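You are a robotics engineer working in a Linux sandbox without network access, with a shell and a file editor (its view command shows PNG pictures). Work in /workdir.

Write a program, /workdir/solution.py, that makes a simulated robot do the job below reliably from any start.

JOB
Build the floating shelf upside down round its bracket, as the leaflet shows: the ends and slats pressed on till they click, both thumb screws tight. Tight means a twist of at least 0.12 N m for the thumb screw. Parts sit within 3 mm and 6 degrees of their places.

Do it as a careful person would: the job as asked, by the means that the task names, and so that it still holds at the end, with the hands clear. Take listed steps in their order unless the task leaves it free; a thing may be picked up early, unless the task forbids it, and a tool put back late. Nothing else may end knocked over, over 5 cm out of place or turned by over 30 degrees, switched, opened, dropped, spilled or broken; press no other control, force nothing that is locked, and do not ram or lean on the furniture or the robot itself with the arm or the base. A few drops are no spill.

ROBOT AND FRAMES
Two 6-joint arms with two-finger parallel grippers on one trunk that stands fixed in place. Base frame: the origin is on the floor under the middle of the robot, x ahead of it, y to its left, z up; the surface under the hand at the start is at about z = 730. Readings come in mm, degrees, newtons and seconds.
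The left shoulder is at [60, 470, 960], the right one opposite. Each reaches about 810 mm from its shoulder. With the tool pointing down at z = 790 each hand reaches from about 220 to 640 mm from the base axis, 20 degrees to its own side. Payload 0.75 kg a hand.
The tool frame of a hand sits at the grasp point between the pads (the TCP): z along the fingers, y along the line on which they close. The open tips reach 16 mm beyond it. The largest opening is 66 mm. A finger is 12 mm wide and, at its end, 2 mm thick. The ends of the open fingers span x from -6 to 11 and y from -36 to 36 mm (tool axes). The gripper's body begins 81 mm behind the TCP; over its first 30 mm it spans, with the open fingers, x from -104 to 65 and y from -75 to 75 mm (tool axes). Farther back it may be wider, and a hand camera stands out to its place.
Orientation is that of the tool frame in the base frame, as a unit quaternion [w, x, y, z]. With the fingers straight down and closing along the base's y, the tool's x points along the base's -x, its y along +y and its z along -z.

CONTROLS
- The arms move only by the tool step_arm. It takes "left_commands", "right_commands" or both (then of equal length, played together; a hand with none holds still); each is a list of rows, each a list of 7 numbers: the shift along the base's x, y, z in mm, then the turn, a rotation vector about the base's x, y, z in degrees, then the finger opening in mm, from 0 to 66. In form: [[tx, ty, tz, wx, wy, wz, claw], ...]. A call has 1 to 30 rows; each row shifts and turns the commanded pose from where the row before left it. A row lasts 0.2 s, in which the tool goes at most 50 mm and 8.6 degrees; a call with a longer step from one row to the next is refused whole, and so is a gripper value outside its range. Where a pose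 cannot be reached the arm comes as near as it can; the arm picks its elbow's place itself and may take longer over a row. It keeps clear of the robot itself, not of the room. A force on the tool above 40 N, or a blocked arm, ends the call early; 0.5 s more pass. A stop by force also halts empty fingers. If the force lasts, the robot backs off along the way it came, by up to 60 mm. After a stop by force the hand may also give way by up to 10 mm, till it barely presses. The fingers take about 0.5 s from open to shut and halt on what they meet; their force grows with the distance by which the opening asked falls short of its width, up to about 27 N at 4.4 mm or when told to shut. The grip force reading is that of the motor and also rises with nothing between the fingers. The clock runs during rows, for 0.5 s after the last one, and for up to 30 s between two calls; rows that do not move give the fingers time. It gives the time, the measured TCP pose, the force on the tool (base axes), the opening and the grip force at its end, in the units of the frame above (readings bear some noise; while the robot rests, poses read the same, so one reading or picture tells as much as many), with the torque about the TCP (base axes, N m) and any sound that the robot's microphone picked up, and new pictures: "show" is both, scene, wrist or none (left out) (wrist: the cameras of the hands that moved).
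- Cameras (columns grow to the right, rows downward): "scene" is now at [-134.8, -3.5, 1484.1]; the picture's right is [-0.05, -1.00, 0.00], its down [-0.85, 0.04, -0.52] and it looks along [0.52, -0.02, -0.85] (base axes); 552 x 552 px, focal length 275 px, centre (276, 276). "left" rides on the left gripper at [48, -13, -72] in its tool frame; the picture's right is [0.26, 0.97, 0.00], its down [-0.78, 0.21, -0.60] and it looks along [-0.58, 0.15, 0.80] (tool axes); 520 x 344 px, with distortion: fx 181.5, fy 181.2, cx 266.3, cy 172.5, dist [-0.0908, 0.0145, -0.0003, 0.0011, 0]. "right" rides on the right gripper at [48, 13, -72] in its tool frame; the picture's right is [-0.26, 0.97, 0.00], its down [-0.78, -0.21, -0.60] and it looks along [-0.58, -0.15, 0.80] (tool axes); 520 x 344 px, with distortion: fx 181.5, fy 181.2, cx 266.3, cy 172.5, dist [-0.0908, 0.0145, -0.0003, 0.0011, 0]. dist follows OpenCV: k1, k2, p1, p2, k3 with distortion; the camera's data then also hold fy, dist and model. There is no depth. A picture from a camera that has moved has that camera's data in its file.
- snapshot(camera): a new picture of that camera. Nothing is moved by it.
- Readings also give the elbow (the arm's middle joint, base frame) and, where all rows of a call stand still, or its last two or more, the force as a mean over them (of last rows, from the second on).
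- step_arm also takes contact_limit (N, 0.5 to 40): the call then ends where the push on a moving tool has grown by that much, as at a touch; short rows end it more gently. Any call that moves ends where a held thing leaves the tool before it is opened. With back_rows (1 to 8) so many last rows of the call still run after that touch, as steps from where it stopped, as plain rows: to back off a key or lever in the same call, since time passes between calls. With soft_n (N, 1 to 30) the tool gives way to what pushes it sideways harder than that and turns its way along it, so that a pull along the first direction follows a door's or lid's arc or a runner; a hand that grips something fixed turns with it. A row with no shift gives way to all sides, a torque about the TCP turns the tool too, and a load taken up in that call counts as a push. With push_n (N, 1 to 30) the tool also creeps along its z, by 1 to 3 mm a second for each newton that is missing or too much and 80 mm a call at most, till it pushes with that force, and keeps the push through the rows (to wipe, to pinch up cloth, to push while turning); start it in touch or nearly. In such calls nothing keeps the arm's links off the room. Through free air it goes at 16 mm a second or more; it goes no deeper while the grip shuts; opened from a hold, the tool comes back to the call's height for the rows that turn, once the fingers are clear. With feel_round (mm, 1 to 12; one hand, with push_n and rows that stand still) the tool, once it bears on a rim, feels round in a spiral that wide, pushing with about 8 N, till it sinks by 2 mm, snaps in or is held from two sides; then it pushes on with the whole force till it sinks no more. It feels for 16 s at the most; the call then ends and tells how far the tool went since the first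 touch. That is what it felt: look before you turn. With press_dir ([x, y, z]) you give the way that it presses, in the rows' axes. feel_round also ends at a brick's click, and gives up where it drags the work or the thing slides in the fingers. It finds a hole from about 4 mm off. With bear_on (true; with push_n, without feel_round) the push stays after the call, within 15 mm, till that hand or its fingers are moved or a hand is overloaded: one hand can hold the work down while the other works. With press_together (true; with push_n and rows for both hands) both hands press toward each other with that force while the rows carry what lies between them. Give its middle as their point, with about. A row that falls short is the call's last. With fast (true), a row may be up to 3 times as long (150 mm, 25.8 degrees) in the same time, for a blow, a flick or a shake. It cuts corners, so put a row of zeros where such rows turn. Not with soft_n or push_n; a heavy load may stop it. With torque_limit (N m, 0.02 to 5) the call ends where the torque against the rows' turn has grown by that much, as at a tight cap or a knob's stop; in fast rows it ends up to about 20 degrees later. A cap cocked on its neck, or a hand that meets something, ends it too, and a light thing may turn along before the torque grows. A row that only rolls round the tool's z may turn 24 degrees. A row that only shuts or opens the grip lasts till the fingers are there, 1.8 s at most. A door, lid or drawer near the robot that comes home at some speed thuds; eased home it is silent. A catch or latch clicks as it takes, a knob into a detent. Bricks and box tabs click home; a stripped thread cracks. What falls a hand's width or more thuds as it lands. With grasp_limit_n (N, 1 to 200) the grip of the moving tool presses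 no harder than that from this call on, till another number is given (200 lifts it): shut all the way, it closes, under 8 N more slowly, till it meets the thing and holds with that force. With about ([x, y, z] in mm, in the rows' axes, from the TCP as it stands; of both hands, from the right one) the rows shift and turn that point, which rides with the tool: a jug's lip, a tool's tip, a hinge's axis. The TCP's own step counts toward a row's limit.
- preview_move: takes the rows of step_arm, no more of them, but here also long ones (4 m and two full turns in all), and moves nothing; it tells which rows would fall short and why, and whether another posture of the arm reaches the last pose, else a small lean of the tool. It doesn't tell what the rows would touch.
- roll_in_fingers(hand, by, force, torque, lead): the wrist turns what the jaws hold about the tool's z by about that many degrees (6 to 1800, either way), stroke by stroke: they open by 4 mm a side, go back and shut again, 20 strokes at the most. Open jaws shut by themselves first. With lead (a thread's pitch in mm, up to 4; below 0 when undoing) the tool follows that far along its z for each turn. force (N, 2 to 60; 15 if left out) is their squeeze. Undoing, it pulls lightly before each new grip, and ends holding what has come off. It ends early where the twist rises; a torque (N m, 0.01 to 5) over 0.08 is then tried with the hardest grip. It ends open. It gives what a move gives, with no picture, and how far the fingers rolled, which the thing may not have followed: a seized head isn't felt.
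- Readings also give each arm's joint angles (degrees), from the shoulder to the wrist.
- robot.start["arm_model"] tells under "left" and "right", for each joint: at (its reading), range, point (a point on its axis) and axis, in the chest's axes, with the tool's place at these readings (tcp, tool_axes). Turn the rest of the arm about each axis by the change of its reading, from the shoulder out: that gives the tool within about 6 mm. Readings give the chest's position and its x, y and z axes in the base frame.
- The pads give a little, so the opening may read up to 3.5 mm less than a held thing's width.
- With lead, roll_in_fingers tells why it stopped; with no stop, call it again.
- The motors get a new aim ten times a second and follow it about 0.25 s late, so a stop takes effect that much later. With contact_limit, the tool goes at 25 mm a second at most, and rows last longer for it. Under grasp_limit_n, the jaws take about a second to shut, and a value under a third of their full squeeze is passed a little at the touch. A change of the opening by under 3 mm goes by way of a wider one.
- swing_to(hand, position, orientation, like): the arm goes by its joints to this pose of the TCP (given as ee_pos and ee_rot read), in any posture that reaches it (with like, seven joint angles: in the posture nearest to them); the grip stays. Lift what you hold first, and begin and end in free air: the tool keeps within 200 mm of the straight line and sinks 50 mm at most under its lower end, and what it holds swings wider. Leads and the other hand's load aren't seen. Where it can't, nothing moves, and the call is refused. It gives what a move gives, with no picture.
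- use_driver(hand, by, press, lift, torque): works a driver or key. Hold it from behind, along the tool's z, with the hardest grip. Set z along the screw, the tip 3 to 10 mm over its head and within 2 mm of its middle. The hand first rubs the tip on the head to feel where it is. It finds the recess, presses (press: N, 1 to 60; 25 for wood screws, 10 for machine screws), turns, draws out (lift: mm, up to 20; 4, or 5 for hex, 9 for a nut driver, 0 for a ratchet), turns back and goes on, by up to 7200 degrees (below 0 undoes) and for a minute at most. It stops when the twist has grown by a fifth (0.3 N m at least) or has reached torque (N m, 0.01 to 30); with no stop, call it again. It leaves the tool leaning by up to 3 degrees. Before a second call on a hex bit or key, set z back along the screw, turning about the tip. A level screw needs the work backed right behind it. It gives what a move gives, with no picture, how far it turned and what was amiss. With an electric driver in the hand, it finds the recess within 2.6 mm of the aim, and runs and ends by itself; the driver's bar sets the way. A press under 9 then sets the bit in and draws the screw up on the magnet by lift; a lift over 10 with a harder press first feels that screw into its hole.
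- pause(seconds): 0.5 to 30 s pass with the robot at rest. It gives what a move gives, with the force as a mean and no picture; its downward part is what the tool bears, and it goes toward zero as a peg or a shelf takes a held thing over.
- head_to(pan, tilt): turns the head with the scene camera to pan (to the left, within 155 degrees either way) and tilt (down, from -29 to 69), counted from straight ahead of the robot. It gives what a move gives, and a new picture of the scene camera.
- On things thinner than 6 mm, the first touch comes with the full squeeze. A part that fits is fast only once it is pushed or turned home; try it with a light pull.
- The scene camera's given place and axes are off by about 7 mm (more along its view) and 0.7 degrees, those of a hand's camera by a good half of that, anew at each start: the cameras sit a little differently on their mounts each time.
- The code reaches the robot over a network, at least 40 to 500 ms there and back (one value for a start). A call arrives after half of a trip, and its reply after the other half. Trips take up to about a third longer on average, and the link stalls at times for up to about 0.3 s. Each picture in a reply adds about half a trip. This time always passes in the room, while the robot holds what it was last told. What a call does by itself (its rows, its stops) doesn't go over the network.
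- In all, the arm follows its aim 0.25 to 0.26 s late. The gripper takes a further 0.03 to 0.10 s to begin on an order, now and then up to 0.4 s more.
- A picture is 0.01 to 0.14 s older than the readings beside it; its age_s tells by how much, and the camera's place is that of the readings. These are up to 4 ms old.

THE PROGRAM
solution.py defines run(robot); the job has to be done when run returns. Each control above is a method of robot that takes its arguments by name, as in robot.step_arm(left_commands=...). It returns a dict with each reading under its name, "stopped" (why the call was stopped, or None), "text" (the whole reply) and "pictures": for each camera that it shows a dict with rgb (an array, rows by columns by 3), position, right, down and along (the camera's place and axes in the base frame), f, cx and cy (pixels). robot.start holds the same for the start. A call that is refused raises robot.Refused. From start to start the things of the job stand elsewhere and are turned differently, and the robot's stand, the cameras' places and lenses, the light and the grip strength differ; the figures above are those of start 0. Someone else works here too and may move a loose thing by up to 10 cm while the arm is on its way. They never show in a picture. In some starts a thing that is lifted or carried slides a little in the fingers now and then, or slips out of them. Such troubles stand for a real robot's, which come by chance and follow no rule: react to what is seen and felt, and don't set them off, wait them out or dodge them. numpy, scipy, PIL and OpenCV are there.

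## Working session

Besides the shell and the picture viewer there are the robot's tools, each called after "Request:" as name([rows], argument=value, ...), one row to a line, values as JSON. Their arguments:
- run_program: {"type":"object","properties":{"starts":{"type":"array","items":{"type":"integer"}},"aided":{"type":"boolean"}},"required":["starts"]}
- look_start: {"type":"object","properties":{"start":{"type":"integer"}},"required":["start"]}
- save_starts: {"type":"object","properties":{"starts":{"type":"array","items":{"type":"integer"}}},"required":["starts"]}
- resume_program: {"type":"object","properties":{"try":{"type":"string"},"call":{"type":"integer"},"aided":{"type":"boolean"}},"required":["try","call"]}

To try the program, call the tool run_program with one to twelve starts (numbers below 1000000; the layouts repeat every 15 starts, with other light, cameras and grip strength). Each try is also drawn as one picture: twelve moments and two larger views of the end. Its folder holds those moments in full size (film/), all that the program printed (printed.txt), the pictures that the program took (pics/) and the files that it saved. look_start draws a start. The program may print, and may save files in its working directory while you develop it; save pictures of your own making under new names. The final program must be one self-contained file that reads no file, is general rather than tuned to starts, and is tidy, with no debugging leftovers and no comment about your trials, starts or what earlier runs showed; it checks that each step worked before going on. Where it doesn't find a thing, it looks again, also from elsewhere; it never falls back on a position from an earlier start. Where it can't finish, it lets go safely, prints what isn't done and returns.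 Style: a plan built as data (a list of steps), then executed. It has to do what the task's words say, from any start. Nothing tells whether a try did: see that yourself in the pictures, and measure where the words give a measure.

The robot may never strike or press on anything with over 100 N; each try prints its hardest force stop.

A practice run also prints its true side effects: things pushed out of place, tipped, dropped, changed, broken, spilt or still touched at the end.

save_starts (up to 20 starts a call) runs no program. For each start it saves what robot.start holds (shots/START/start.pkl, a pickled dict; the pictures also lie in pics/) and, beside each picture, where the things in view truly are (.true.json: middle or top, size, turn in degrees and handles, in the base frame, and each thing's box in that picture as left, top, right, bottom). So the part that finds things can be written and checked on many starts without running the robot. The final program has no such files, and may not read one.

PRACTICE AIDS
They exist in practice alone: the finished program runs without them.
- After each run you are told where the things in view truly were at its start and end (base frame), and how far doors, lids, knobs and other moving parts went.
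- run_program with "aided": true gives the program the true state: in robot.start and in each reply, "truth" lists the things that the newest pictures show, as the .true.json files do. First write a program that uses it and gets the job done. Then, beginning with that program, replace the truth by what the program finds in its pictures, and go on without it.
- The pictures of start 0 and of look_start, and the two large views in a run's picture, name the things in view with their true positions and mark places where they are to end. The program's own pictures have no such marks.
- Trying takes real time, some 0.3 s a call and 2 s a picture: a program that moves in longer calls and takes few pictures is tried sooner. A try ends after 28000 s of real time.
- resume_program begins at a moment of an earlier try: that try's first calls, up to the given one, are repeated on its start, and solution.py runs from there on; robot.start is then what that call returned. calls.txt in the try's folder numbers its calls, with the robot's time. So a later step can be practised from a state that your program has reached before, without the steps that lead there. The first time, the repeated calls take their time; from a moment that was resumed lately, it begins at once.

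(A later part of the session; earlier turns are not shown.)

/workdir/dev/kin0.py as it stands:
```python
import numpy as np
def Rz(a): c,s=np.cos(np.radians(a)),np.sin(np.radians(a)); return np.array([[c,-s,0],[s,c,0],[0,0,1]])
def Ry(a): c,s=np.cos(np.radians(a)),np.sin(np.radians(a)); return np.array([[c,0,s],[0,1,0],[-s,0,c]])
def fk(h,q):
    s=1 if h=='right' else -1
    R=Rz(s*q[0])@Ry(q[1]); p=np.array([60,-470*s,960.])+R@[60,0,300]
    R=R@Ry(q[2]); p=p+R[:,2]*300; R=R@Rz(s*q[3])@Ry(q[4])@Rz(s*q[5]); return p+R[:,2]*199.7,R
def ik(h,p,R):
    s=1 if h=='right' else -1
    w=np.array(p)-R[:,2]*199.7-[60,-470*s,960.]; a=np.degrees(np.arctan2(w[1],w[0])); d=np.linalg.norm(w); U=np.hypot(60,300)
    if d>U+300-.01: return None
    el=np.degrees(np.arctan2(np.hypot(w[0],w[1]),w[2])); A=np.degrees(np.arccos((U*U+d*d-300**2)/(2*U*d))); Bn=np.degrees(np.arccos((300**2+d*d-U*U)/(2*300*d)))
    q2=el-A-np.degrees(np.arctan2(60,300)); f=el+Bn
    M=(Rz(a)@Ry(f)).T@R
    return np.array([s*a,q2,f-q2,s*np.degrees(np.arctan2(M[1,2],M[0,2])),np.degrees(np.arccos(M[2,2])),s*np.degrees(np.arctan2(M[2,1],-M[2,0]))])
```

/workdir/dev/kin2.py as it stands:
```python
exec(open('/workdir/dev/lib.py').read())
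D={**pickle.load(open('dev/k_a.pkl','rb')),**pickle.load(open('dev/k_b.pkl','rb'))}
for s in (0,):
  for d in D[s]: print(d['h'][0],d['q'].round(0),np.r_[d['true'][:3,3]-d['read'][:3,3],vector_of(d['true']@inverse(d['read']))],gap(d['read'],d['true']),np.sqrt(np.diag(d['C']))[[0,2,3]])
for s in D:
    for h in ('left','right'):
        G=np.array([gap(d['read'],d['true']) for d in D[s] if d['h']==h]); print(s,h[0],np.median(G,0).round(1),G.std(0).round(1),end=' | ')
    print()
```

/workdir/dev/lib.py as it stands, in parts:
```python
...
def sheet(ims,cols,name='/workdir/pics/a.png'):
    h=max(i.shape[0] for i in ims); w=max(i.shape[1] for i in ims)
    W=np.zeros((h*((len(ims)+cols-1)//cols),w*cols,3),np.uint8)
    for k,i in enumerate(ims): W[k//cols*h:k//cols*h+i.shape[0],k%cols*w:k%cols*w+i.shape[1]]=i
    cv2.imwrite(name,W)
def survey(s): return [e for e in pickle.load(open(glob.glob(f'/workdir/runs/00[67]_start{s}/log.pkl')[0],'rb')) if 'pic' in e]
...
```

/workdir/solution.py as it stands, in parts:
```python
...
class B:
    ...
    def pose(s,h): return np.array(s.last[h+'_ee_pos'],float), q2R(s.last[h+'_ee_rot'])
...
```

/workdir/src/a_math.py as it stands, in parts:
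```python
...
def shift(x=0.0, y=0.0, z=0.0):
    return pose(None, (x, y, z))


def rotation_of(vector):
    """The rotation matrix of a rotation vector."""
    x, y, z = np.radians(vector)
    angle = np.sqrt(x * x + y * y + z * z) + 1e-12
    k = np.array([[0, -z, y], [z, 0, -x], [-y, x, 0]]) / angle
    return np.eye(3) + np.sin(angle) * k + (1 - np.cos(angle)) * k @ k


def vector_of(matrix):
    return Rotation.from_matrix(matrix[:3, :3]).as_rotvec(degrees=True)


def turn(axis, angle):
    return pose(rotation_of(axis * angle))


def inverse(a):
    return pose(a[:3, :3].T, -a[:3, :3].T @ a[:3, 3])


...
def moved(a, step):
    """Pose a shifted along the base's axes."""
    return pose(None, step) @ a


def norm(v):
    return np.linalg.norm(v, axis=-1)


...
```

View /workdir/start0/pics/000_scene.png

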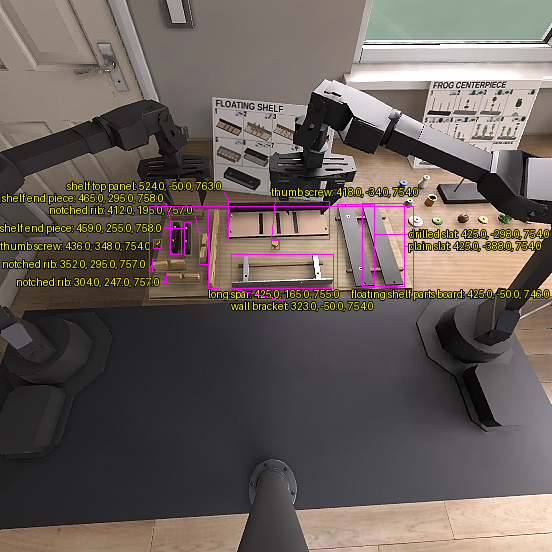

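```bash
cd /workdir; export OMP_NUM_THREADS=1 OPENBLAS_NUM_THREADS=1; python dev/kin2.py; cat > dev/show0.py <<'E'
exec(open('/workdir/dev/lib.py').read())
L=survey(int(sys.argv[1]))
E=[e for e in L if e['tag']=='survey']
sheet([np.ascontiguousarray(e['pic']['rgb'][::-1,::-1,::-1]) for e in [E[i] for i in (0,1,2,4,5,6,9,10,12)]],3)
E
python dev/show0.py 0
```

```text
l [ 41.   7. 115.   6.  66.  28.] [-1.33  1.36  1.98 -1.11  1.52  2.25] [ 1.86  1.1  -1.7   1.72  1.29 -1.99] [0.15 0.23 0.08]
l [27. 18. 99.  5. 72. 25.] [-0.84  0.76  2.18 -1.46  1.19  2.06] [ 1.19  0.75 -2.01  1.78  1.18 -1.79] [0.23 0.17 0.05]
l [27. 43. 56.  4. 90. 17.] [-0.26  1.    2.4  -1.52  1.    1.48] [ 0.83  0.91 -2.31  1.9   0.71 -1.19] [0.35 0.12 0.04]
l [20. 50. 42.  1. 88. 10.] [-0.71  1.26  2.49 -1.75  0.57  1.34] [ 0.93  1.09 -2.49  1.83  0.24 -1.33] [0.41 0.25 0.07]
l [32. 53. 35.  1. 87. -3.] [-0.54  1.96  1.73 -1.71  1.21  1.14] [ 1.41  1.28 -1.88  1.99  0.01 -1.31] [0.4  0.17 0.07]
l [32. 53. 35.  1. 87. -3.] [-0.09  1.95  1.38 -1.68  1.27  1.02] [ 1.06  1.53 -1.49  2.01  0.07 -1.2 ] [0.34 0.15 0.07]
l [32. 53. 35.  1. 87. -3.] [ 0.04  1.75  1.56 -1.52  1.34  1.14] [ 0.83  1.43 -1.66  1.91  0.21 -1.32] [0.3  0.15 0.06]
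l [47. 52. 40.  2. 80. -4.] [ 1.28  2.39  1.18 -1.15  1.96  1.31] [ 0.82  2.5  -1.36  2.04  0.35 -1.61] [0.17 0.07 0.03]
l [ 57.  53.  38.  -1.  99. -13.] [ 0.03  2.58  1.34 -0.61  1.88  1.17] [ 2.6   0.9  -0.93  2.14  0.06 -0.82] [0.13 0.14 0.05]
l [ 42.  31.  88.  -6.  71. -41.] [-1.52  2.05  0.88 -0.86  1.38  2.24] [ 2.3  -1.37 -0.4   1.84 -0.83 -1.9 ] [0.07 0.08 0.03]
l [ 26.  21. 103.  10.  58.  80.] [ 0.05  1.48  2.27 -1.44  1.03  2.4 ] [-0.93  0.77 -2.43  0.21  1.82 -2.35] [0.17 0.09 0.05]
r [44. 18. 99.  5. 72. 22.] [-2.78  4.45  1.64  2.07  0.32 -0.94] [ 1.37  5.14 -1.38 -2.18 -0.4   0.56] [0.14 0.15 0.04]
r [21. 27. 86.  4. 77. 20.] [-1.08  1.59  0.31  1.95 -0.62 -0.68] [ 1.11  1.6  -0.1  -2.04 -0.63  0.32] [0.33 0.12 0.05]
r [32. 51. 39.  1. 90. 12.] [-2.23  1.58  1.52  2.14 -0.05 -0.32] [ 1.59  2.27 -1.45 -2.   -0.78  0.28] [0.35 0.1  0.05]
r [44. 53. 35.  2. 88. -6.] [-3.35  2.36  2.6   2.07  0.2  -0.14] [ 0.17  4.14 -2.53 -1.48 -1.46  0.21] [0.18 0.08 0.04]
r [44. 53. 36.  2. 87. -6.] [-3.52  2.82  2.81  2.11  0.35 -0.2 ] [-0.11  4.56 -2.72 -1.6  -1.39  0.3 ] [0.27 0.09 0.05]
r [44. 53. 35.  2. 87. -6.] [-3.35  2.95  2.81  1.95  0.35 -0.21] [-0.32  4.53 -2.69 -1.5  -1.28  0.3 ] [0.3  0.1  0.05]
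r [ 59.  46.  55.  -2.  91. -21.] [-4.74  4.4   2.54  1.85  0.92 -0.49] [-2.92  5.55 -2.99 -1.31 -1.66  0.17] [0.14 0.14 0.04]
r [22. 26. 96. 10. 63. 67.] [ 0.03  1.36  1.1   1.77 -0.67 -1.22] [ 1.19  0.88 -0.93 -1.84  0.94  0.9 ] [0.16 0.08 0.05]
0 l [ 1.1  1.1 -1.7  1.9  0.2 -1.3] [0.9 0.9 0.6 0.5 0.7 0.4] | 0 r [ 0.6  4.3 -2.  -1.7 -1.   0.3] [1.4 1.6 1.  0.3 0.8 0.2] | 
1 l [ 0.3 -1.2 -1.4  1.6 -1.2 -4.3] [1.3 1.1 0.3 0.4 0.7 0.3] | 1 r [ 1.5 -2.8 -0.5  0.5  1.3  2.1] [1.6 0.7 0.7 0.5 0.4 0.1] | 
2 l [ 0.2 -2.1 -1.6  0.4 -1.6  1.6] [1.4 1.  0.8 0.7 0.6 0.1] | 2 r [ 1.5 -0.8 -4.2 -3.7 -0.1  3.7] [0.8 1.5 0.8 0.8 1.7 0.3] | 
3 l [ 0.1  2.2 -0.8  0.5  0.6 -0.9] [1.2 0.8 1.  0.3 0.3 0.1] | 3 r [ 0.8  1.2 -2.8 -1.3 -0.5  1.4] [0.9 1.  0.5 0.2 0.6 0.2] | 
4 l [-0.9 -2.3 -0.  -1.7 -1.9  3.1] [1.4 1.3 0.8 0.9 0.6 0.2] | 4 r [ 0.8 -1.8  0.1  1.3  1.1  0.1] [1.  0.3 0.6 0.5 0.8 0.1] | 
5 l [ 1.6  1.4 -3.3  4.1 -0.8 -0.8] [0.9 1.8 1.2 0.8 1.8 0.7] | 5 r [ 0.1 -0.  -1.3 -0.7 -0.1 -1.1] [0.4 0.7 0.2 0.1 0.3 0.1] | 
6 l [-0.4 -3.4 -1.6 -1.4 -1.2 -0.8] [1.8 1.4 0.7 0.7 0.6 0.2] | 6 r [ 0.1  1.2 -2.  -1.3 -0.3  3.8] [0.5 0.7 0.7 0.1 0.6 0.2] | 
7 l [ 0.1  1.3  0.2 -2.9  1.1  2.4] [1.3 1.4 1.  0.6 1.5 0.3] | 7 r [ 2.2 -0.9 -1.5 -1.1  1.  -2.2] [1.1 0.5 0.4 0.6 0.3 0.2] | 
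8 l [-0.4 -4.1 -1.9 -1.  -1.3  0.8] [2.1 2.1 1.1 0.8 0.6 0.3] | 8 r [ 3.6 -2.4 -3.8 -4.7  1.5  1.2] [2.5 2.1 0.9 1.3 1.6 0.5] | 
9 l [ 0.8 -2.3 -0.7  0.7 -1.3 -1.3] [1.2 1.1 0.8 0.5 0.6 0.1] | 9 r [ 0.1  1.4 -1.2 -1.7 -0.6  2.4] [0.6 1.  0.4 0.2 0.7 0.3] | 
10 l [-0.7 -2.  -0.2 -1.8 -0.9 -0.5] [1.1 1.  0.6 0.7 0.7 0.3] | 10 r [-1.   4.2 -3.6 -0.5 -1.7  3.5] [2.1 1.2 1.4 0.6 0.5 0.1] | 
11 l [ 0.9  3.  -1.6 -0.9  1.5 -1.5] [2.1 1.2 0.7 0.5 0.6 0.2] | 11 r [ 3.3 -6.  -1.5 -1.3  2.4 -4.1] [3.1 1.7 0.6 1.2 0.3 0.2] | 
12 l [ 1.8  2.3 -1.2 -0.4  1.5 -2.1] [2.  1.2 0.9 0.7 0.5 0.1] | 12 r [ 2.3 -3.1 -0.2 -0.   2.1 -0.4] [2.2 1.1 1.3 0.8 0.4 0.1] | 
13 l [ 0.2 -4.6 -3.7  1.1 -2.6 -4.7] [2.6 1.5 1.3 0.9 1.1 0.1] | 13 r [ 0.3  1.6 -2.1 -2.3 -0.8  1.9] [0.9 1.4 0.7 0.3 1.1 0.3] | 
14 l [-0.7 -0.4 -1.1 -1.  -0.3  3.3] [0.7 0.5 0.5 0.4 0.4 0.2] | 14 r [-0.2  1.4 -0.7 -1.4 -0.8 -2.1] [0.7 0.8 0.7 0.3 0.7 0.3] | 
```

View /workdir/pics/a.png

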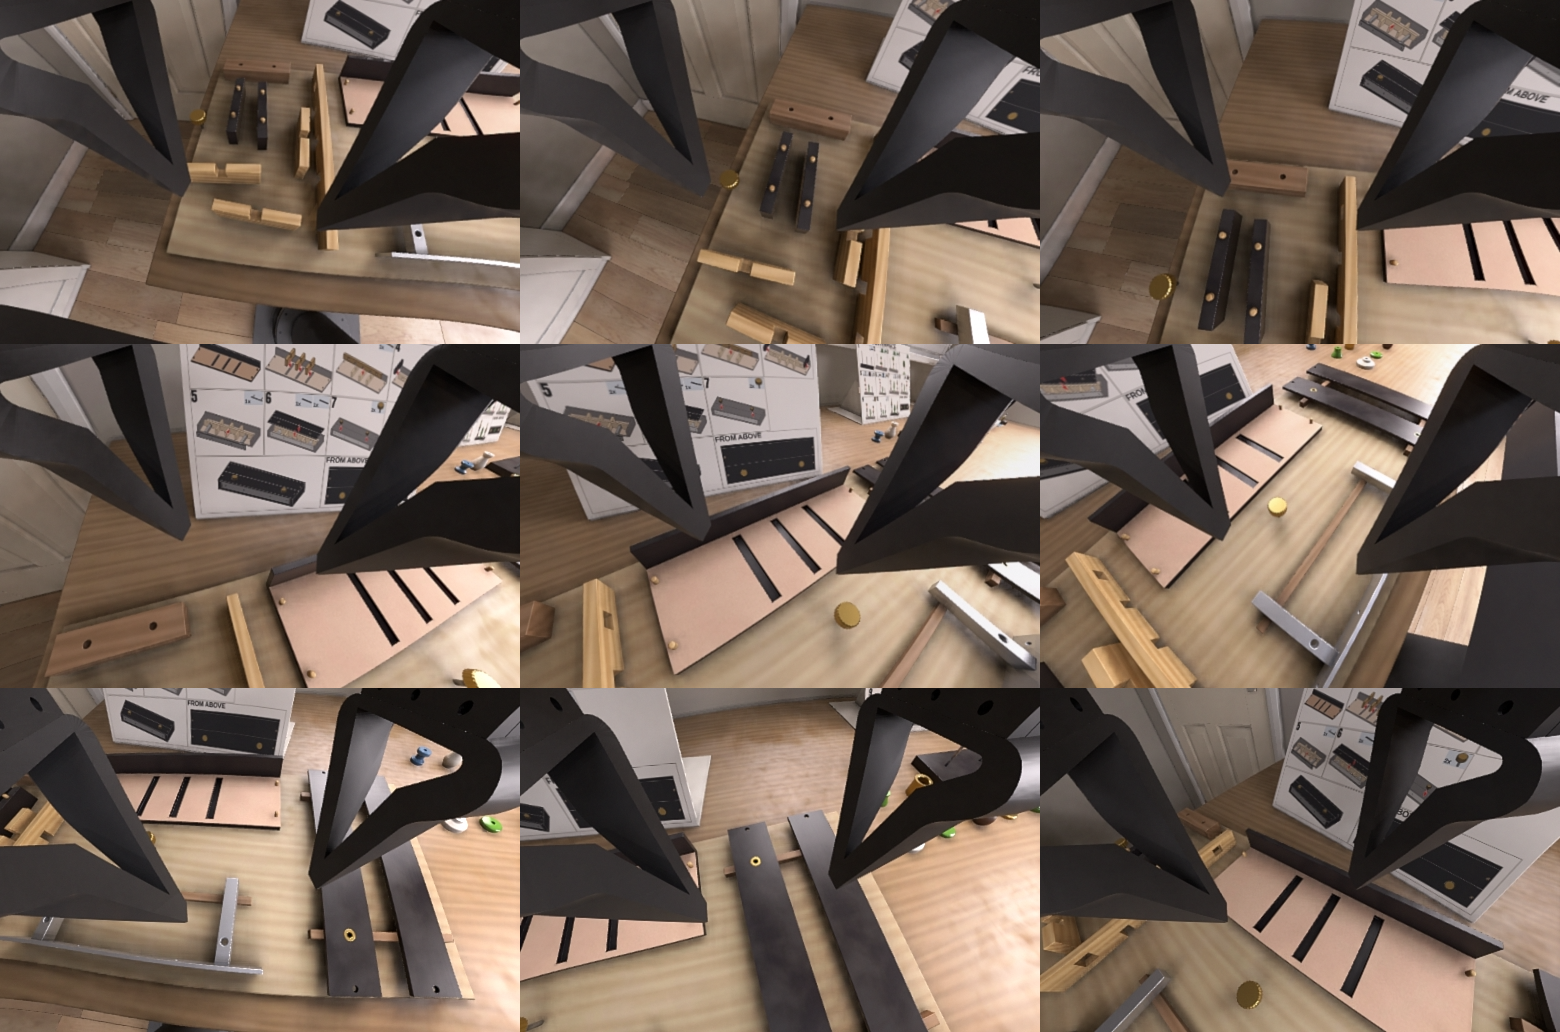

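```bash
cd /workdir; export OMP_NUM_THREADS=1 OPENBLAS_NUM_THREADS=1; cat > dev/kin3.py <<'E'
exec(open('/workdir/dev/lib.py').read()); exec(open('/workdir/dev/kin0.py').read())
D={**pickle.load(open('dev/k_a.pkl','rb')),**pickle.load(open('dev/k_b.pkl','rb'))}
def frames(h,q):
    s=1 if h=='right' else -1
    o=np.array([60,-470*s,960.]); R1=Rz(s*q[0]); R2=R1@Ry(q[1]); e=o+R2@[60,0,300]; R3=R2@Ry(q[2]); w=e+R3[:,2]*300; R4=R3@Rz(s*q[3]); R5=R4@Ry(q[4]); R6=R5@Rz(s*q[5]); t=w+R6[:,2]*199.7
    return [o,o,e,w,w,w],[s*R1[:,2],R2[:,1],R3[:,1],s*R4[:,2],R5[:,1],s*R6[:,2]],t,R6,(R2,R3)
def J(h,q):
    P,A,t,R,(R2,R3)=frames(h,q); col={}
    tw=lambda p,a: np.r_[R.T@np.radians(np.cross(a,t-p)),R.T@a]
    tr=lambda a: np.r_[R.T@a,0,0,0]
    for k in range(6): col[f'j{k}']=tw(P[k],A[k])
    for k in range(3): col[f'b{k}']=tr(np.eye(3)[k]); col[f't{k}']=np.eye(6)[k]; col[f'tr{k}']=np.eye(6)[3+k]
    for k in range(2): col[f'br{k}']=tw(P[0],np.eye(3)[k])
    for k in range(6): col[f's{k}']=tw(P[k],A[k])*(q[k]-[35,35,70,0,80,0][k])/57
    cs=[(P[0]+P[2])/2,(P[2]+P[3])/2,(P[3]*.5+t*.5)]; ms=[.8,.6,.9]
    for k,f in((1,0),(2,1),(3,2),(4,2)): col[f'g{k}']=tw(P[k],A[k])*sum(m*np.cross(c-P[k],-Z)@A[k] for m,c in zip(ms[f:],cs[f:]))/500
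    col['l0']=tr(R2[:,2]); col['l1']=tr(R3[:,2])
    return col
def solve(pri,floor,show=False):
    names=list(pri); S=np.diag([pri[n]**2 for n in names]); ll=0; TH=[]; LOO=[]
    for s in D:
      for h in('left','right'):
        E=[d for i,d in enumerate(D[s]) if d['h']==h and (i==0 or abs(d['q']-D[s][i-1]['q']).max()>2) and np.sqrt(d['C'][0,0])<.6]
        A=np.concatenate([np.stack([d['J'][n] for n in names],1) for d in E]); y=np.concatenate([gap(d['read'],d['true']) for d in E])
        from scipy.linalg import block_diag
        N=block_diag(*[d['C']*2+np.diag(floor)**2 for d in E]); K=A@S@A.T+N; Ki=np.linalg.inv(K)
        ll+=-.5*y@Ki@y-.5*np.linalg.slogdet(K)[1]; TH.append(S@A.T@Ki@y); r=Ki@y
        for i in range(len(E)): b=slice(6*i,6*i+6); LOO.append(np.linalg.solve(Ki[b,b],r[b]))
    if show: 
        TH=np.array(TH)
        for k,n in enumerate(names): print(n,round(pri[n],2),'L',TH[::2,k].mean().round(2),'R',TH[1::2,k].mean().round(2),TH[:,k].std().round(2),end=' | ')
        print('\nLOO rms',np.sqrt((np.array(LOO)**2).mean(0)),'med',np.median(abs(np.array(LOO)),0))
        return TH
    return ll
for s in D:
    for d in D[s]: d['J']=J(d['h'],d['q'])
pri={n:1.0 for n in D[0][0]['J']}; floor=[.3,.3,.3,.1,.1,.1]; best=solve(pri,floor)
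for it in range(4):
    for n in list(pri)+[0,1]:
        for f in (2,.5) if it<3 else (1.4,.7):
            p=dict(pri); fl=list(floor)
            if n in(0,1): fl[3*n:3*n+3]=[x*f for x in fl[3*n:3*n+3]]
            else: p[n]*=f
            l=solve(p,fl)
            if l>best: best,pri,floor=l,p,fl; break
print(best,floor); TH=solve(pri,floor,True); print(np.corrcoef(TH[:,:6].T)); print(TH[:,:6])
E
time python dev/kin3.py
```

```text
861.4083074668409 [0.15, 0.15, 0.15, 0.05, 0.05, 0.05]
j0 0.7 L 0.05 R -0.42 0.56 | j1 0.09 L -0.01 R 0.01 0.03 | j2 0.35 L -0.05 R -0.28 0.25 | j3 2.0 L -0.01 R 1.26 1.77 | j4 1.4 L -0.33 R 0.44 1.31 | j5 2.0 L 0.45 R 0.14 1.72 | b0 4.0 L -1.41 R -0.27 4.58 | t0 0.12 L -0.07 R -0.02 0.05 | tr0 0.09 L 0.04 R -0.02 0.06 | b1 2.0 L 0.78 R -1.37 1.75 | t1 0.12 L -0.0 R 0.07 0.06 | tr1 0.12 L 0.03 R 0.06 0.09 | b2 1.0 L 0.59 R 0.25 0.42 | t2 0.7 L -0.39 R -0.42 0.24 | tr2 1.0 L -0.11 R 0.04 0.43 | br0 0.12 L 0.07 R 0.03 0.1 | br1 0.25 L 0.03 R 0.13 0.24 | s0 0.09 L 0.06 R -0.0 0.05 | s1 0.09 L 0.01 R -0.02 0.03 | s2 0.09 L 0.01 R 0.03 0.03 | s3 0.17 L -0.07 R -0.06 0.05 | s4 0.09 L 0.0 R 0.01 0.02 | s5 0.09 L -0.01 R 0.01 0.04 | g1 0.09 L -0.01 R -0.0 0.05 | g2 0.09 L -0.01 R -0.01 0.01 | g3 0.09 L 0.0 R 0.0 0.0 | g4 1.0 L -0.63 R -0.37 0.44 | l0 0.5 L 0.36 R 0.24 0.18 | l1 0.35 L -0.01 R 0.08 0.16 | 
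LOO rms [0.56 0.48 0.33 0.12 0.19 0.1 ] med [0.3  0.35 0.21 0.07 0.09 0.06]
[[ 1.   -0.11 -0.06 -0.99 -0.06  0.03]
 [-0.11  1.    0.13  0.11  0.36 -0.43]
 [-0.06  0.13  1.    0.12 -0.05 -0.12]
 [-0.99  0.11  0.12  1.    0.04 -0.01]
 [-0.06  0.36 -0.05  0.04  1.   -0.26]
 [ 0.03 -0.43 -0.12 -0.01 -0.26  1.  ]]
[[-0.6  -0.03  0.19  2.04  0.28  0.49]
 [-0.4  -0.01 -0.53  1.21 -0.98 -0.13]
 [-0.52  0.01 -0.41  1.69 -0.53  2.87]
 [ 0.08  0.02 -0.17 -0.3   1.42  1.86]
 [-0.13 -0.01 -0.02  0.66 -1.6  -1.48]
 [-1.15 -0.02 -0.2   3.7   0.13  1.56]
 [-0.29  0.05  0.49  0.92  0.33  0.36]
 [-0.42 -0.01 -0.49  1.2  -0.3   0.67]
 [ 0.45  0.02 -0.06 -1.3  -1.62 -1.9 ]
 [ 0.4  -0.   -0.35 -1.37  1.38  0.58]
 [-1.35 -0.    0.06  4.46  0.08 -1.09]
 [-0.22  0.01 -0.21  0.61 -0.04 -1.13]
 [ 0.52 -0.03 -0.32 -1.69 -0.73  1.3 ]
 [-0.38 -0.03 -0.24  1.25 -0.15  2.65]
 [ 0.94 -0.01 -0.12 -2.97  1.41 -0.75]
 [-0.28  0.03 -0.48  0.98  1.36 -2.03]
 [ 0.74  0.   -0.4  -1.91 -0.86  0.46]
 [-1.3   0.01 -0.05  4.46  2.38 -0.63]
 [-0.23  0.02  0.06  1.01 -1.29  0.73]
 [-0.58  0.   -0.19  1.76 -0.56  1.42]
 [ 0.53  0.03  0.06 -1.43 -1.02  1.11]
 [-0.04 -0.08 -0.4  -0.07 -1.49  2.74]
 [ 0.37 -0.02  0.12 -0.87  1.44  1.66]
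 [-0.4   0.04 -0.16  1.2   2.76 -3.65]
 [ 0.28 -0.02 -0.08 -0.49  1.67  1.98]
 [-0.18  0.07 -0.62  0.18  2.38 -0.42]
 [-0.25 -0.06 -0.15  1.05 -2.25  3.4 ]
 [-0.89  0.01 -0.41  2.37 -0.49  0.73]
 [ 0.33 -0.06 -0.21 -1.26 -0.23 -2.33]
 [-0.47  0.05  0.24  1.64 -1.18 -2.11]]
real	0m14.004s
user	0m13.749s
sys	0m0.076s
```

```bash
cd /workdir; export OMP_NUM_THREADS=1 OPENBLAS_NUM_THREADS=1; python - <<'E'
exec(open('/workdir/dev/lib.py').read())
L=survey(0); e=L[3]
print(e['state']['text'])
print({k:v for k,v in e['state'].items() if k not in('text','truth')})
print({k:v for k,v in e['pic'].items() if k!='rgb'})
print(e['truth'][:3])
E
cat runs/004_start1/calls.txt | head -20; ls runs/004_start1
```

```text
t: 10.6
left_ee_pos: [511.1, 225.5, 892.1]
left_ee_rot: [-0.085, 0.084, 0.993, 0.0]
left_force: [-10.4, 6.8, -1.2]
left_mean force: [-7.56, 3.87, -0.49]
left_ft_torque: [-0.11, -0.11, 0.06]
left_gripper_width: 66.0
left_grip_force: 0.0
left_joint angles: [27.0, 43.1, 0.0, 56.4, 3.7, 89.5, 17.0]
left_elbow: [279.1, 356.5, 1137.0]
right_ee_pos: [259.4, -518.0, 1007.4]
right_ee_rot: [0.002, -0.001, 1.0, 0.008]
right_force: [0.1, 0.0, 1.5]
right_mean force: [-0.57, 0.63, 2.03]
right_ft_torque: [0.02, 0.07, -0.01]
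right_gripper_width: 66.0
right_grip_force: 0.0
right_joint angles: [-14.4, -28.5, 0.0, 127.1, 1.0, 81.5, -14.7]
right_elbow: [-30.3, -447.8, 1250.2]
left joints allow a turn about the tool's z of: [190.0, -150.0]
right joints allow a turn about the tool's z of: [190.0, -160.0]
chest position: [-0.1, -0.1, 960.0]
chest axes: [[1.0, 0.0, 0.0], [0.0, 1.0, 0.0], [0.0, 0.0, 1.0]]
head pan, tilt: [-2.7, 58.7]
{'stopped': None, 't': 10.6, 'left_ee_pos': [511.1, 225.5, 892.1], 'left_ee_rot': [-0.085, 0.084, 0.993, 0.0], 'left_force': [-10.4, 6.8, -1.2], 'left_mean force': [-7.56, 3.87, -0.49], 'left_ft_torque': [-0.11, -0.11, 0.06], 'left_gripper_width': 66.0, 'left_grip_force': 0.0, 'left_joint angles': [27.0, 43.1, 0.0, 56.4, 3.7, 89.5, 17.0], 'left_elbow': [279.1, 356.5, 1137.0], 'right_ee_pos': [259.4, -518.0, 1007.4], 'right_ee_rot': [0.002, -0.001, 1.0, 0.008], 'right_force': [0.1, 0.0, 1.5], 'right_mean force': [-0.57, 0.63, 2.03], 'right_ft_torque': [0.02, 0.07, -0.01], 'right_gripper_width': 66.0, 'right_grip_force': 0.0, 'right_joint angles': [-14.4, -28.5, 0.0, 127.1, 1.0, 81.5, -14.7], 'right_elbow': [-30.3, -447.8, 1250.2], "left joints allow a turn about the tool's z of": [190.0, -150.0], "right joints allow a turn about the tool's z of": [190.0, -160.0], 'chest position': [-0.1, -0.1, 960.0], 'chest axes': [[1.0, 0.0, 0.0], [0.0, 1.0, 0.0], [0.0, 0.0, 1.0]], 'head pan, tilt': [-2.7, 58.7]}
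{'position': array([473.8, 219.1, 971.8]), 'right': array([-0.09,  1.  ,  0.03]), 'down': array([0.89, 0.06, 0.45]), 'along': array([ 0.45,  0.06, -0.89]), 'f': 181.5, 'cx': 266.3, 'cy': 172.5, 'fy': 181.2, 'dist': array([-0.09,  0.01, -0.  ,  0.  ,  0.  ]), 'model': 'radial', 'age_s': 0.045}
[{'name': 'notched rib', 'centre': [412.0, 195.0, 757.0], 'size': [12.0, 96.0, 37.0], 'yaw': -92.0, 'tilt': 0, 'foot_top_z': [739.0, 776.0]}, {'name': 'notched rib', 'centre': [304.0, 247.0, 757.0], 'size': [12.0, 96.0, 37.0], 'yaw': -4.0, 'tilt': 0, 'foot_top_z': [739.0, 776.0]}, {'name': 'notched rib', 'centre': [352.0, 295.0, 757.0], 'size': [12.0, 96.0, 37.0], 'yaw': -175.0, 'tilt': 0, 'foot_top_z': [739.0, 776.0]}]
1 3.1 s step_arm
2 5.1 s step_arm
3 6.5 s step_arm
4 8.0 s step_arm
5 8.8 s step_arm
6 9.6 s step_arm
7 10.4 s step_arm
8 11.2 s step_arm
9 12.0 s step_arm
10 12.8 s step_arm
11 13.6 s step_arm
12 14.4 s step_arm
13 15.3 s step_arm
14 16.1 s step_arm
15 16.9 s step_arm
16 17.8 s step_arm
17 18.6 s step_arm
18 19.4 s step_arm
19 20.2 s step_arm
20 21.1 s step_arm
calls.txt
film
film.png
log.pkl
pics
printed.txt
solution.py
```

```bash
cd /workdir; export OMP_NUM_THREADS=1 OPENBLAS_NUM_THREADS=1; python - <<'E'
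exec(open('/workdir/dev/lib.py').read()); exec(open('dev/kin0.py').read())
for s in range(15):
    L=survey(s); out=[]
    for h in('left','right'):
        d=np.array([fk(h,np.delete(e['state'][h+'_joint angles'],2))[0]-e['state'][h+'_ee_pos'] for e in L]); out+=[d.mean(0),d.std(0)]
    print(s,*out,L[0]['state']['chest position'])
st=pickle.load(open('shots/3/start.pkl','rb')); print(st.keys()); print(st['arm_model'])
E
```

```text
0 [ 0.13 -0.05 -0.13] [0.31 0.3  0.38] [0.31 0.05 0.09] [0.32 0.24 0.25] [-0.1, -0.1, 960.0]
1 [ 0.3  -0.08  0.04] [0.24 0.23 0.34] [0.21 0.08 0.08] [0.2  0.21 0.3 ] [-0.0, 0.1, 959.9]
2 [ 0.28 -0.12  0.08] [0.21 0.26 0.32] [ 0.24 -0.01  0.01] [0.27 0.18 0.42] [-0.0, -0.0, 960.0]
3 [ 0.34 -0.07  0.01] [0.21 0.24 0.42] [ 0.34 -0.05  0.04] [0.12 0.26 0.33] [0.1, 0.0, 960.0]
4 [ 0.25  0.06 -0.05] [0.23 0.23 0.36] [0.17 0.01 0.04] [0.3  0.19 0.41] [0.1, 0.2, 959.9]
5 [ 0.26 -0.02  0.02] [0.14 0.3  0.33] [0.23 0.11 0.  ] [0.23 0.19 0.3 ] [0.1, 0.1, 960.0]
6 [ 0.25 -0.08 -0.02] [0.26 0.27 0.31] [ 0.22  0.04 -0.1 ] [0.21 0.26 0.41] [-0.1, 0.1, 960.0]
7 [ 0.24 -0.12  0.03] [0.19 0.28 0.29] [ 0.31 -0.04  0.07] [0.17 0.24 0.28] [-0.0, 0.2, 960.0]
8 [ 0.3  -0.08  0.13] [0.17 0.32 0.27] [ 0.26 -0.02  0.04] [0.22 0.2  0.43] [0.0, -0.1, 959.8]
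9 [0.32 0.03 0.02] [0.22 0.26 0.35] [0.23 0.08 0.03] [0.18 0.26 0.36] [-0.0, 0.1, 959.9]
10 [ 0.28 -0.05  0.08] [0.25 0.24 0.4 ] [ 0.23 -0.06  0.08] [0.21 0.24 0.43] [-0.3, -0.0, 960.1]
11 [ 0.29 -0.06 -0.02] [0.2  0.25 0.35] [ 0.24 -0.03  0.1 ] [0.18 0.29 0.28] [-0.1, -0.1, 959.8]
12 [ 0.26 -0.05 -0.01] [0.26 0.22 0.3 ] [ 0.18 -0.08 -0.08] [0.18 0.28 0.43] [-0.0, 0.0, 960.0]
13 [0.25 0.07 0.  ] [0.19 0.25 0.37] [ 0.28  0.03 -0.05] [0.18 0.3  0.33] [-0.0, -0.1, 960.1]
14 [ 0.32 -0.1   0.08] [0.17 0.19 0.3 ] [0.24 0.08 0.13] [0.17 0.27 0.33] [-0.1, -0.1, 960.0]
dict_keys(['stopped', 'text', 't', 'left_ee_pos', 'left_ee_rot', 'left_force', 'left_ft_torque', 'left_gripper_width', 'left_grip_force', 'left_joint angles', 'left_elbow', 'right_ee_pos', 'right_ee_rot', 'right_force', 'right_ft_torque', 'right_gripper_width', 'right_grip_force', 'right_joint angles', 'right_elbow', 'chest position', 'chest axes', 'head pan, tilt', 'pictures', 'arm_model'])
{'left': {'at': [27.1, -2.5, 0.0, 104.95, 0.16, 78.07, 27.06], 'range': [[-175.0, 175.0], [-104.0, 70.0], [0.0, 0.0], [2.0, 178.0], [-175.0, 175.0], [-105.0, 126.0], [-175.0, 175.0]], 'point': [[60.0, 470.0, -48.1], [60.0, 470.0, 0.0], [60.0, 470.0, 0.0], [101.3, 448.9, 302.3], [275.2, 359.9, 259.2], [362.1, 315.4, 237.6], [361.1, 315.6, 132.9]], 'axis': [[0.0, 0.0, -1.0], [0.4555, 0.8902, 0.0], [0.0, 0.0, 0.0], [0.4555, 0.8902, 0.0], [-0.8693, 0.4448, 0.2156], [0.455, 0.8905, -0.0027], [0.0094, -0.0017, 1.0]], 'slides': [False, False, False, False, False, False, False], 'tcp': [360.3, 315.8, 37.9], 'tool_axes': [[-1.0, -0.0007, 0.0086], [-0.0007, 1.0, 0.0017], [-0.0086, 0.0017, -1.0]]}, 'right': {'at': [62.3, 28.18, 0.0, 70.0, 0.03, 82.6, 62.13], 'range': [[-175.0, 175.0], [-104.0, 70.0], [0.0, 0.0], [2.0, 178.0], [-175.0, 175.0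], [-105.0, 126.0], [-175.0, 175.0]], 'point': [[60.0, -470.0, -48.0], [60.0, -470.0, 0.0], [60.0, -470.0, 0.0], [150.3, -298.1, 236.3], [242.3, -122.8, 207.9], [288.3, -35.2, 193.7], [287.6, -36.4, 88.9]], 'axis': [[0.0, 0.0, 1.0], [-0.8854, 0.4649, 0.0], [0.0, 0.0, 0.0], [-0.8854, 0.4649, 0.0], [0.4601, 0.8764, -0.1422], [-0.8853, 0.4649, 0.0006], [-0.0068, -0.0117, -0.9999]], 'slides': [False, False, False, False, False, False, False], 'tcp': [287.0, -37.5, -6.1], 'tool_axes': [[-1.0, -0.002, 0.0061], [-0.0021, 0.9999, -0.0117], [-0.006, -0.0117, -0.9999]]}}
```

```bash
cd /workdir; cat > src/e_kinematics.py <<'E'
# ---------------------------------------------------------------- the arms' geometry

SIDES = {"left": 1, "right": -1}
UPPER_ARM, FOREARM, HAND = np.array([59.7, 0, 300.0]), 300.0, 199.7
JOINT_LOW, JOINT_HIGH = np.array([-170, -100, 14, -170, -100, -170]), np.array([170, 67, 170, 170, 122, 170])
DOWN = pose(np.diag([-1.0, 1, -1]))


def shoulder(hand):
    return np.array([60.0, 470.0 * SIDES[hand], 960.0])


def skeleton(hand, joints):
    """A point on each joint's axis, those axes, and the tool's pose."""
    axes, frames, frame = [], [], np.eye(3)
    for axis, angle in zip((Z, Y, Y, Z, Y, Z), joints):
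        frame = frame @ rotation_of(axis * angle)
        axes.append(frame @ axis)
        frames.append(frame)
    base = shoulder(hand)
    elbow = base + frames[1] @ UPPER_ARM
    wrist = elbow + frames[2][:, 2] * FOREARM
    return np.array([base, base, elbow, wrist, wrist, wrist]), np.array(axes), pose(frame, wrist + frame[:, 2] * HAND)


def forward(hand, joints):
    return skeleton(hand, joints)[2]


def solve(hand, tool, near=None):
    """The joint angles for a tool pose, or None. With near, in the posture nearest to those."""
    wrist = tool[:3, 3] - tool[:3, 2] * HAND - shoulder(hand)
    span, upper = norm(wrist), norm(UPPER_ARM)
    if not 50 < span < upper + FOREARM:
        return None
    waist = np.arctan2(wrist[1], wrist[0])
    slope = np.arctan2(np.hypot(wrist[0], wrist[1]), wrist[2])
    first = slope - np.arccos((upper ** 2 + span ** 2 - FOREARM ** 2) / (2 * upper * span))
    second = slope + np.arccos((FOREARM ** 2 + span ** 2 - upper ** 2) / (2 * FOREARM * span))
    first -= np.arctan2(UPPER_ARM[0], UPPER_ARM[2])
    rest = (rotation_of(Z * np.degrees(waist)) @ rotation_of(Y * np.degrees(second))).T @ tool[:3, :3]
    joints = np.degrees([waist, first, second - first, np.arctan2(rest[1, 2], rest[0, 2]),
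                         np.arccos(np.clip(rest[2, 2], -1, 1)), np.arctan2(rest[2, 1], -rest[2, 0])])
    if near is None:
        return joints
    both = np.array([joints, joints * (1, 1, 1, 1, -1, 1) + (0, 0, 0, 180, 0, 180)])
    both = near + (both - near + 180) % 360 - 180
    return both[norm(both - near).argmin()]


def jacobian(hand, joints):
    """The tool's shift and turn, along the base's axes, for one degree of each joint."""
    points, axes, tool = skeleton(hand, joints)
    return np.r_[np.radians(np.cross(axes, tool[:3, 3] - points)).T, axes.T]


E
cat > dev/build.py <<'E'
import glob,sys
# build.py [upto-letter] [extra files]: concatenates src into solution.py
up=sys.argv[1] if len(sys.argv)>1 else 'z'
t=''.join(open(f).read().rstrip('\n')+'\n\n\n' for f in sorted(glob.glob('/workdir/src/*.py')) if f.split('/')[-1][0]<=up)+''.join(open(f).read().rstrip('\n')+'\n\n\n' for f in sys.argv[2:])
open('/workdir/solution.py','w').write(t.rstrip('\n')+'\n'); compile(t,'solution.py','exec'); print(t.count('\n'),'lines')
E
cat > dev/x1.py <<'E'
import pickle,os
def readT(st,h):
    q=st[h+'_ee_rot']; return pose(Rotation.from_quat([*q[1:],q[0]]).as_matrix(),st[h+'_ee_pos'])
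def readq(st,h):
    s=-SIDES[h]; return solve(h,readT(st,h),np.delete(st[h+'_joint angles'],2)*[s,1,1,s,1,s])
def run(robot):
    print(os.getcwd(),os.path.exists('/workdir/src'),os.cpu_count())
    cmd={h:readT(robot.start,h) for h in SIDES}; log=[]; grip={h:66 for h in SIDES}
    def go(T,tag='',extra=0,**kw):
        D={h:np.r_[T[h][:3,3]-cmd[h][:3,3],vector_of(T[h]@inverse(cmd[h]))] for h in T}
        n=int(max(1,*[np.ceil(max(norm(d[:3])/40,norm(d[3:])/8)) for d in D.values()]))
        r=robot.step_arm(**{h+'_commands':[[*map(float,D[h]/n),grip[h]]]*n+[[0]*6+[grip[h]]]*extra for h in D},**kw); cmd.update(T)
        log.append(dict(tag=tag,t=r['t'],**{h:dict(c=solve(h,cmd[h]),q=readq(r,h),f=np.r_[r[h+'_force'],r[h+'_ft_torque']]) for h in SIDES}))
        if r['stopped'] or 'out of reach' in r['text']: print(tag,r['stopped'],r['text'][:200])
        return r
    th=[x for x in robot.start['truth'] if 'board' in x['name']][0]; bx,by=th['centre'][:2]
    if by==50:
        go({'left':shift(260,520,1000)@DOWN,'right':shift(260,-520,1000)@DOWN})
        def fine(T):
            go({'left':T})
            for k in range(3):
                q=log[-1]['left']; go({'left':forward('left',q['c']+solve('left',T)-q['q'])})
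        R=turn(Y,-20)@turn(Z,-90)@DOWN
        grip['left']=40; fine(shift(bx+155,by+130,840)@R); fine(shift(bx+155,by+130,780)@R); grip['left']=0; r=go({'left':cmd['left']},extra=5); print(r['left_gripper_width'])
        go({'left':moved(cmd['left'],(-85,0,0))},extra=2,show='both'); grip['left']=40; go({'left':cmd['left']},extra=5); go({'left':moved(cmd['left'],(0,0,150))},show='both'); return
    for P in ((420,130,850,0),(540,120,860,25),(330,300,850,0)):
        T={h:shift(P[0],P[1]*SIDES[h]*1.25,P[2]+30)@turn(Y,-P[3])@DOWN for h in SIDES}; go(T,'far'); q0={h:solve(h,T[h]) for h in SIDES}
        A=np.array([1.0,3,3,3,3,3])
        for u in [1,1,1]+list(np.arange(.85,-1.01,-.15))+[-.97,-.99,-1.01,-1.03,-1.05,-1.07,-1.07,-1.07,-1.07]+list(np.arange(-.9,1.01,.15))+[.92,.94,.96,.98,1,1,1]:
            go({h:forward(h,q0[h]+A*u*[1,1,-1,1,1,1]) for h in SIDES},str(P))
    pickle.dump(log,open('log.pkl','wb'))
E
python dev/build.py e dev/x1.py
```

```text
562 lines
```

Request:
run_program(starts=[1,0,2,3], aided=true)

```text
start 1: the program ran to its end; ended at 20 s after 13 calls; force stops 0; side effects: none; picture: runs/008_start1/film.png
truly, at the start (base frame, mm): notched rib middle [415.0, 118.0, 757.0], turned 180.0 degrees; notched rib middle [324.0, 368.0, 757.0], turned -90.0 degrees; notched rib middle [305.0, 402.0, 757.0], turned -91.0 degrees; long spar middle [425.0, 265.0, 755.0], turned 0.0 degrees; wall bracket middle [323.0, 50.0, 754.0], turned -90.0 degrees; shelf end piece middle [318.0, 329.0, 758.0], turned -90.0 degrees; shelf end piece middle [465.0, 395.0, 758.0], turned -88.0 degrees; plain slat middle [425.0, -288.0, 754.0], turned 0.0 degrees; drilled slat middle [425.0, -198.0, 754.0], turned 0.0 degrees; thumb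 screw middle [414.0, 232.0, 754.0], turned 92.0 degrees; thumb screw middle [513.0, 439.0, 754.0], turned -55.0 degrees; floating shelf parts board middle [425.0, 50.0, 746.0], turned -90.0 degrees; shelf top panel middle [524.0, 50.0, 763.0], turned -90.0 degrees; floating shelf leaflet middle [752.0, 94.0, 863.0], turned -96.0 degrees
truly, at the end (base frame, mm): notched rib middle [384.0, 115.0, 757.0], turned -173.0 degrees; notched rib middle [324.0, 368.0, 757.0], turned -90.0 degrees; notched rib middle [305.0, 402.0, 757.0], turned -91.0 degrees; long spar middle [425.0, 265.0, 755.0], turned 0.0 degrees; wall bracket middle [322.0, 50.0, 754.0], turned -90.0 degrees; shelf end piece middle [318.0, 329.0, 758.0], turned -90.0 degrees; shelf end piece middle [465.0, 395.0, 758.0], turned -88.0 degrees; plain slat middle [425.0, -288.0, 754.0], turned 0.0 degrees; drilled slat middle [425.0, -198.0, 754.0], turned 0.0 degrees; thumb screw middle [414.0, 232.0, 754.0], turned 92.0 degrees; thumb screw middle [513.0, 439.0, 754.0], turned -55.0 degrees; shelf top panel middle [459.0, 45.0, 763.0], turned -83.0 degrees; floating shelf parts board middle [425.0, 50.0, 746.0], turned -90.0 degrees; floating shelf leaflet middle [752.0, 94.0, 863.0], turned -96.0 degrees; finial collar middle [520.0, -525.0, 735.0], turned -90.0 degrees; ball bead middle [520.0, -615.0, 744.0], turned -90.0 degrees
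/workdir/runs/008_start1 True 2
14.2

start 0: the program ran to its end; ended at 144 s after 138 calls; force stops 0; side effects: none; picture: runs/008_start0/film.png
truly, at the start (base frame, mm): notched rib middle [412.0, 195.0, 757.0], turned -92.0 degrees; notched rib middle [304.0, 247.0, 757.0], turned -4.0 degrees; notched rib middle [352.0, 295.0, 757.0], turned -175.0 degrees; long spar middle [425.0, 165.0, 755.0], turned 0.0 degrees; wall bracket middle [323.0, -50.0, 754.0], turned -90.0 degrees; shelf end piece middle [459.0, 255.0, 758.0], turned 96.0 degrees; shelf end piece middle [465.0, 295.0, 758.0], turned -88.0 degrees; plain slat middle [425.0, -388.0, 754.0], turned 0.0 degrees; drilled slat middle [425.0, -298.0, 754.0], turned 0.0 degrees; thumb screw middle [436.0, 348.0, 754.0], turned -176.0 degrees; thumb screw middle [418.0, -34.0, 754.0], turned -84.0 degrees; floating shelf parts board middle [425.0, -50.0, 746.0], turned -90.0 degrees; shelf top panel middle [524.0, -50.0, 763.0], turned -90.0 degrees
truly, at the end (base frame, mm): notched rib middle [412.0, 195.0, 757.0], turned -92.0 degrees; notched rib middle [304.0, 247.0, 757.0], turned -4.0 degrees; notched rib middle [352.0, 295.0, 757.0], turned -175.0 degrees; long spar middle [425.0, 165.0, 755.0], turned 0.0 degrees; wall bracket middle [323.0, -50.0, 754.0], turned -90.0 degrees; shelf end piece middle [459.0, 255.0, 758.0], turned 96.0 degrees; shelf end piece middle [465.0, 295.0, 758.0], turned -88.0 degrees; plain slat middle [425.0, -388.0, 754.0], turned 0.0 degrees; drilled slat middle [425.0, -298.0, 754.0], turned 0.0 degrees; thumb screw middle [436.0, 348.0, 754.0], turned -176.0 degrees; thumb screw middle [418.0, -34.0, 754.0], turned -84.0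 degrees; round foot middle [520.0, -545.0, 739.0], turned -90.0 degrees; floating shelf parts board middle [425.0, -50.0, 746.0], turned -90.0 degrees; tapered stem middle [610.0, -545.0, 741.0], turned -90.0 degrees; shelf top panel middle [524.0, -50.0, 763.0], turned -90.0 degrees; candle cup middle [610.0, -625.0, 747.0], turned -90.0 degrees
/workdir/runs/008_start0 True 2

start 2: the program ran to its end; ended at 139 s after 138 calls; force stops 0; side effects: none; picture: runs/008_start2/film.png
truly, at the start (base frame, mm): notched rib middle [370.0, 270.0, 757.0], turned -87.0 degrees; notched rib middle [374.0, 318.0, 757.0], turned -90.0 degrees; notched rib middle [378.0, 366.0, 757.0], turned -93.0 degrees; long spar middle [443.0, 221.0, 755.0], turned -178.0 degrees; wall bracket middle [373.0, 0.0, 754.0], turned -90.0 degrees; shelf end piece middle [515.0, 285.0, 758.0], turned -92.0 degrees; shelf end piece middle [555.0, 358.0, 758.0], turned 32.0 degrees; plain slat middle [475.0, -338.0, 754.0], turned 0.0 degrees; drilled slat middle [475.0, -248.0, 754.0], turned 0.0 degrees; thumb screw middle [484.0, 104.0, 754.0], turned -85.0 degrees; thumb screw middle [619.0, 295.0, 758.0], turned -90.0 degrees; floating shelf parts board middle [475.0, 0.0, 746.0], turned -90.0 degrees; shelf top panel middle [574.0, 0.0, 763.0], turned -90.0 degrees
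truly, at the end (base frame, mm): notched rib middle [370.0, 270.0, 757.0], turned -87.0 degrees; notched rib middle [374.0, 318.0, 757.0], turned -90.0 degrees; notched rib middle [378.0, 366.0, 757.0], turned -93.0 degrees; long spar middle [443.0, 221.0, 755.0], turned -178.0 degrees; wall bracket middle [373.0, 0.0, 754.0], turned -90.0 degrees; shelf end piece middle [515.0, 285.0, 758.0], turned -92.0 degrees; shelf end piece middle [555.0, 358.0, 758.0], turned 32.0 degrees; plain slat middle [475.0, -338.0, 754.0], turned 0.0 degrees; drilled slat middle [475.0, -248.0, 754.0], turned 0.0 degrees; thumb screw middle [484.0, 104.0, 754.0], turned -85.0 degrees; thumb screw middle [619.0, 295.0, 758.0], turned -90.0 degrees; round foot middle [570.0, -495.0, 739.0], turned -90.0 degrees; finial collar middle [570.0, -575.0, 735.0], turned -90.0 degrees; tapered stem middle [660.0, -495.0, 741.0], turned -90.0 degrees; ball bead middle [570.0, -665.0, 744.0], turned -90.0 degrees; candle cup middle [660.0, -575.0, 747.0], turned -90.0 degrees
/workdir/runs/008_start2 True 2

start 3: the program ran to its end; ended at 123 s after 138 calls; force stops 0; side effects: none; picture: runs/008_start3/film.png
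truly, at the start (base frame, mm): notched rib middle [370.0, 270.0, 757.0], turned -87.0 degrees; notched rib middle [466.0, 103.0, 757.0], turned 16.0 degrees; notched rib middle [409.0, 355.0, 757.0], turned 148.0 degrees; long spar middle [451.0, 219.0, 755.0], turned 180.0 degrees; wall bracket middle [373.0, 0.0, 754.0], turned -90.0 degrees; shelf end piece middle [515.0, 285.0, 758.0], turned -92.0 degrees; shelf end piece middle [555.0, 369.0, 758.0], turned 36.0 degrees; plain slat middle [475.0, -338.0, 754.0], turned 0.0 degrees; drilled slat middle [475.0, -248.0, 754.0], turned 0.0 degrees; thumb screw middle [450.0, 179.0, 754.0], turned 173.0 degrees; thumb screw middle [659.0, 239.0, 743.0], turned 8.0 degrees; floating shelf parts board middle [475.0, 0.0, 746.0], turned -90.0 degrees; shelf top panel middle [574.0, 0.0, 763.0], turned -90.0 degrees
truly, at the end (base frame, mm): notched rib middle [370.0, 270.0, 757.0], turned -87.0 degrees; notched rib middle [466.0, 103.0, 757.0], turned 16.0 degrees; notched rib middle [409.0, 355.0, 757.0], turned 148.0 degrees; long spar middle [451.0, 219.0, 755.0], turned 180.0 degrees; wall bracket middle [373.0, 0.0, 754.0], turned -90.0 degrees; shelf end piece middle [515.0, 285.0, 758.0], turned -92.0 degrees; shelf end piece middle [555.0, 369.0, 758.0], turned 36.0 degrees; plain slat middle [475.0, -338.0, 754.0], turned 0.0 degrees; drilled slat middle [475.0, -248.0, 754.0], turned 0.0 degrees; thumb screw middle [450.0, 179.0, 754.0], turned 173.0 degrees; thumb screw middle [659.0, 239.0, 743.0], turned 8.0 degrees; round foot middle [570.0, -495.0, 739.0], turned -90.0 degrees; finial collar middle [570.0, -575.0, 735.0], turned -90.0 degrees; tapered stem middle [660.0, -495.0, 741.0], turned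 -90.0 degrees; ball bead middle [570.0, -665.0, 744.0], turned -90.0 degrees; candle cup middle [660.0, -575.0, 747.0], turned -90.0 degrees
/workdir/runs/008_start3 True 2
```

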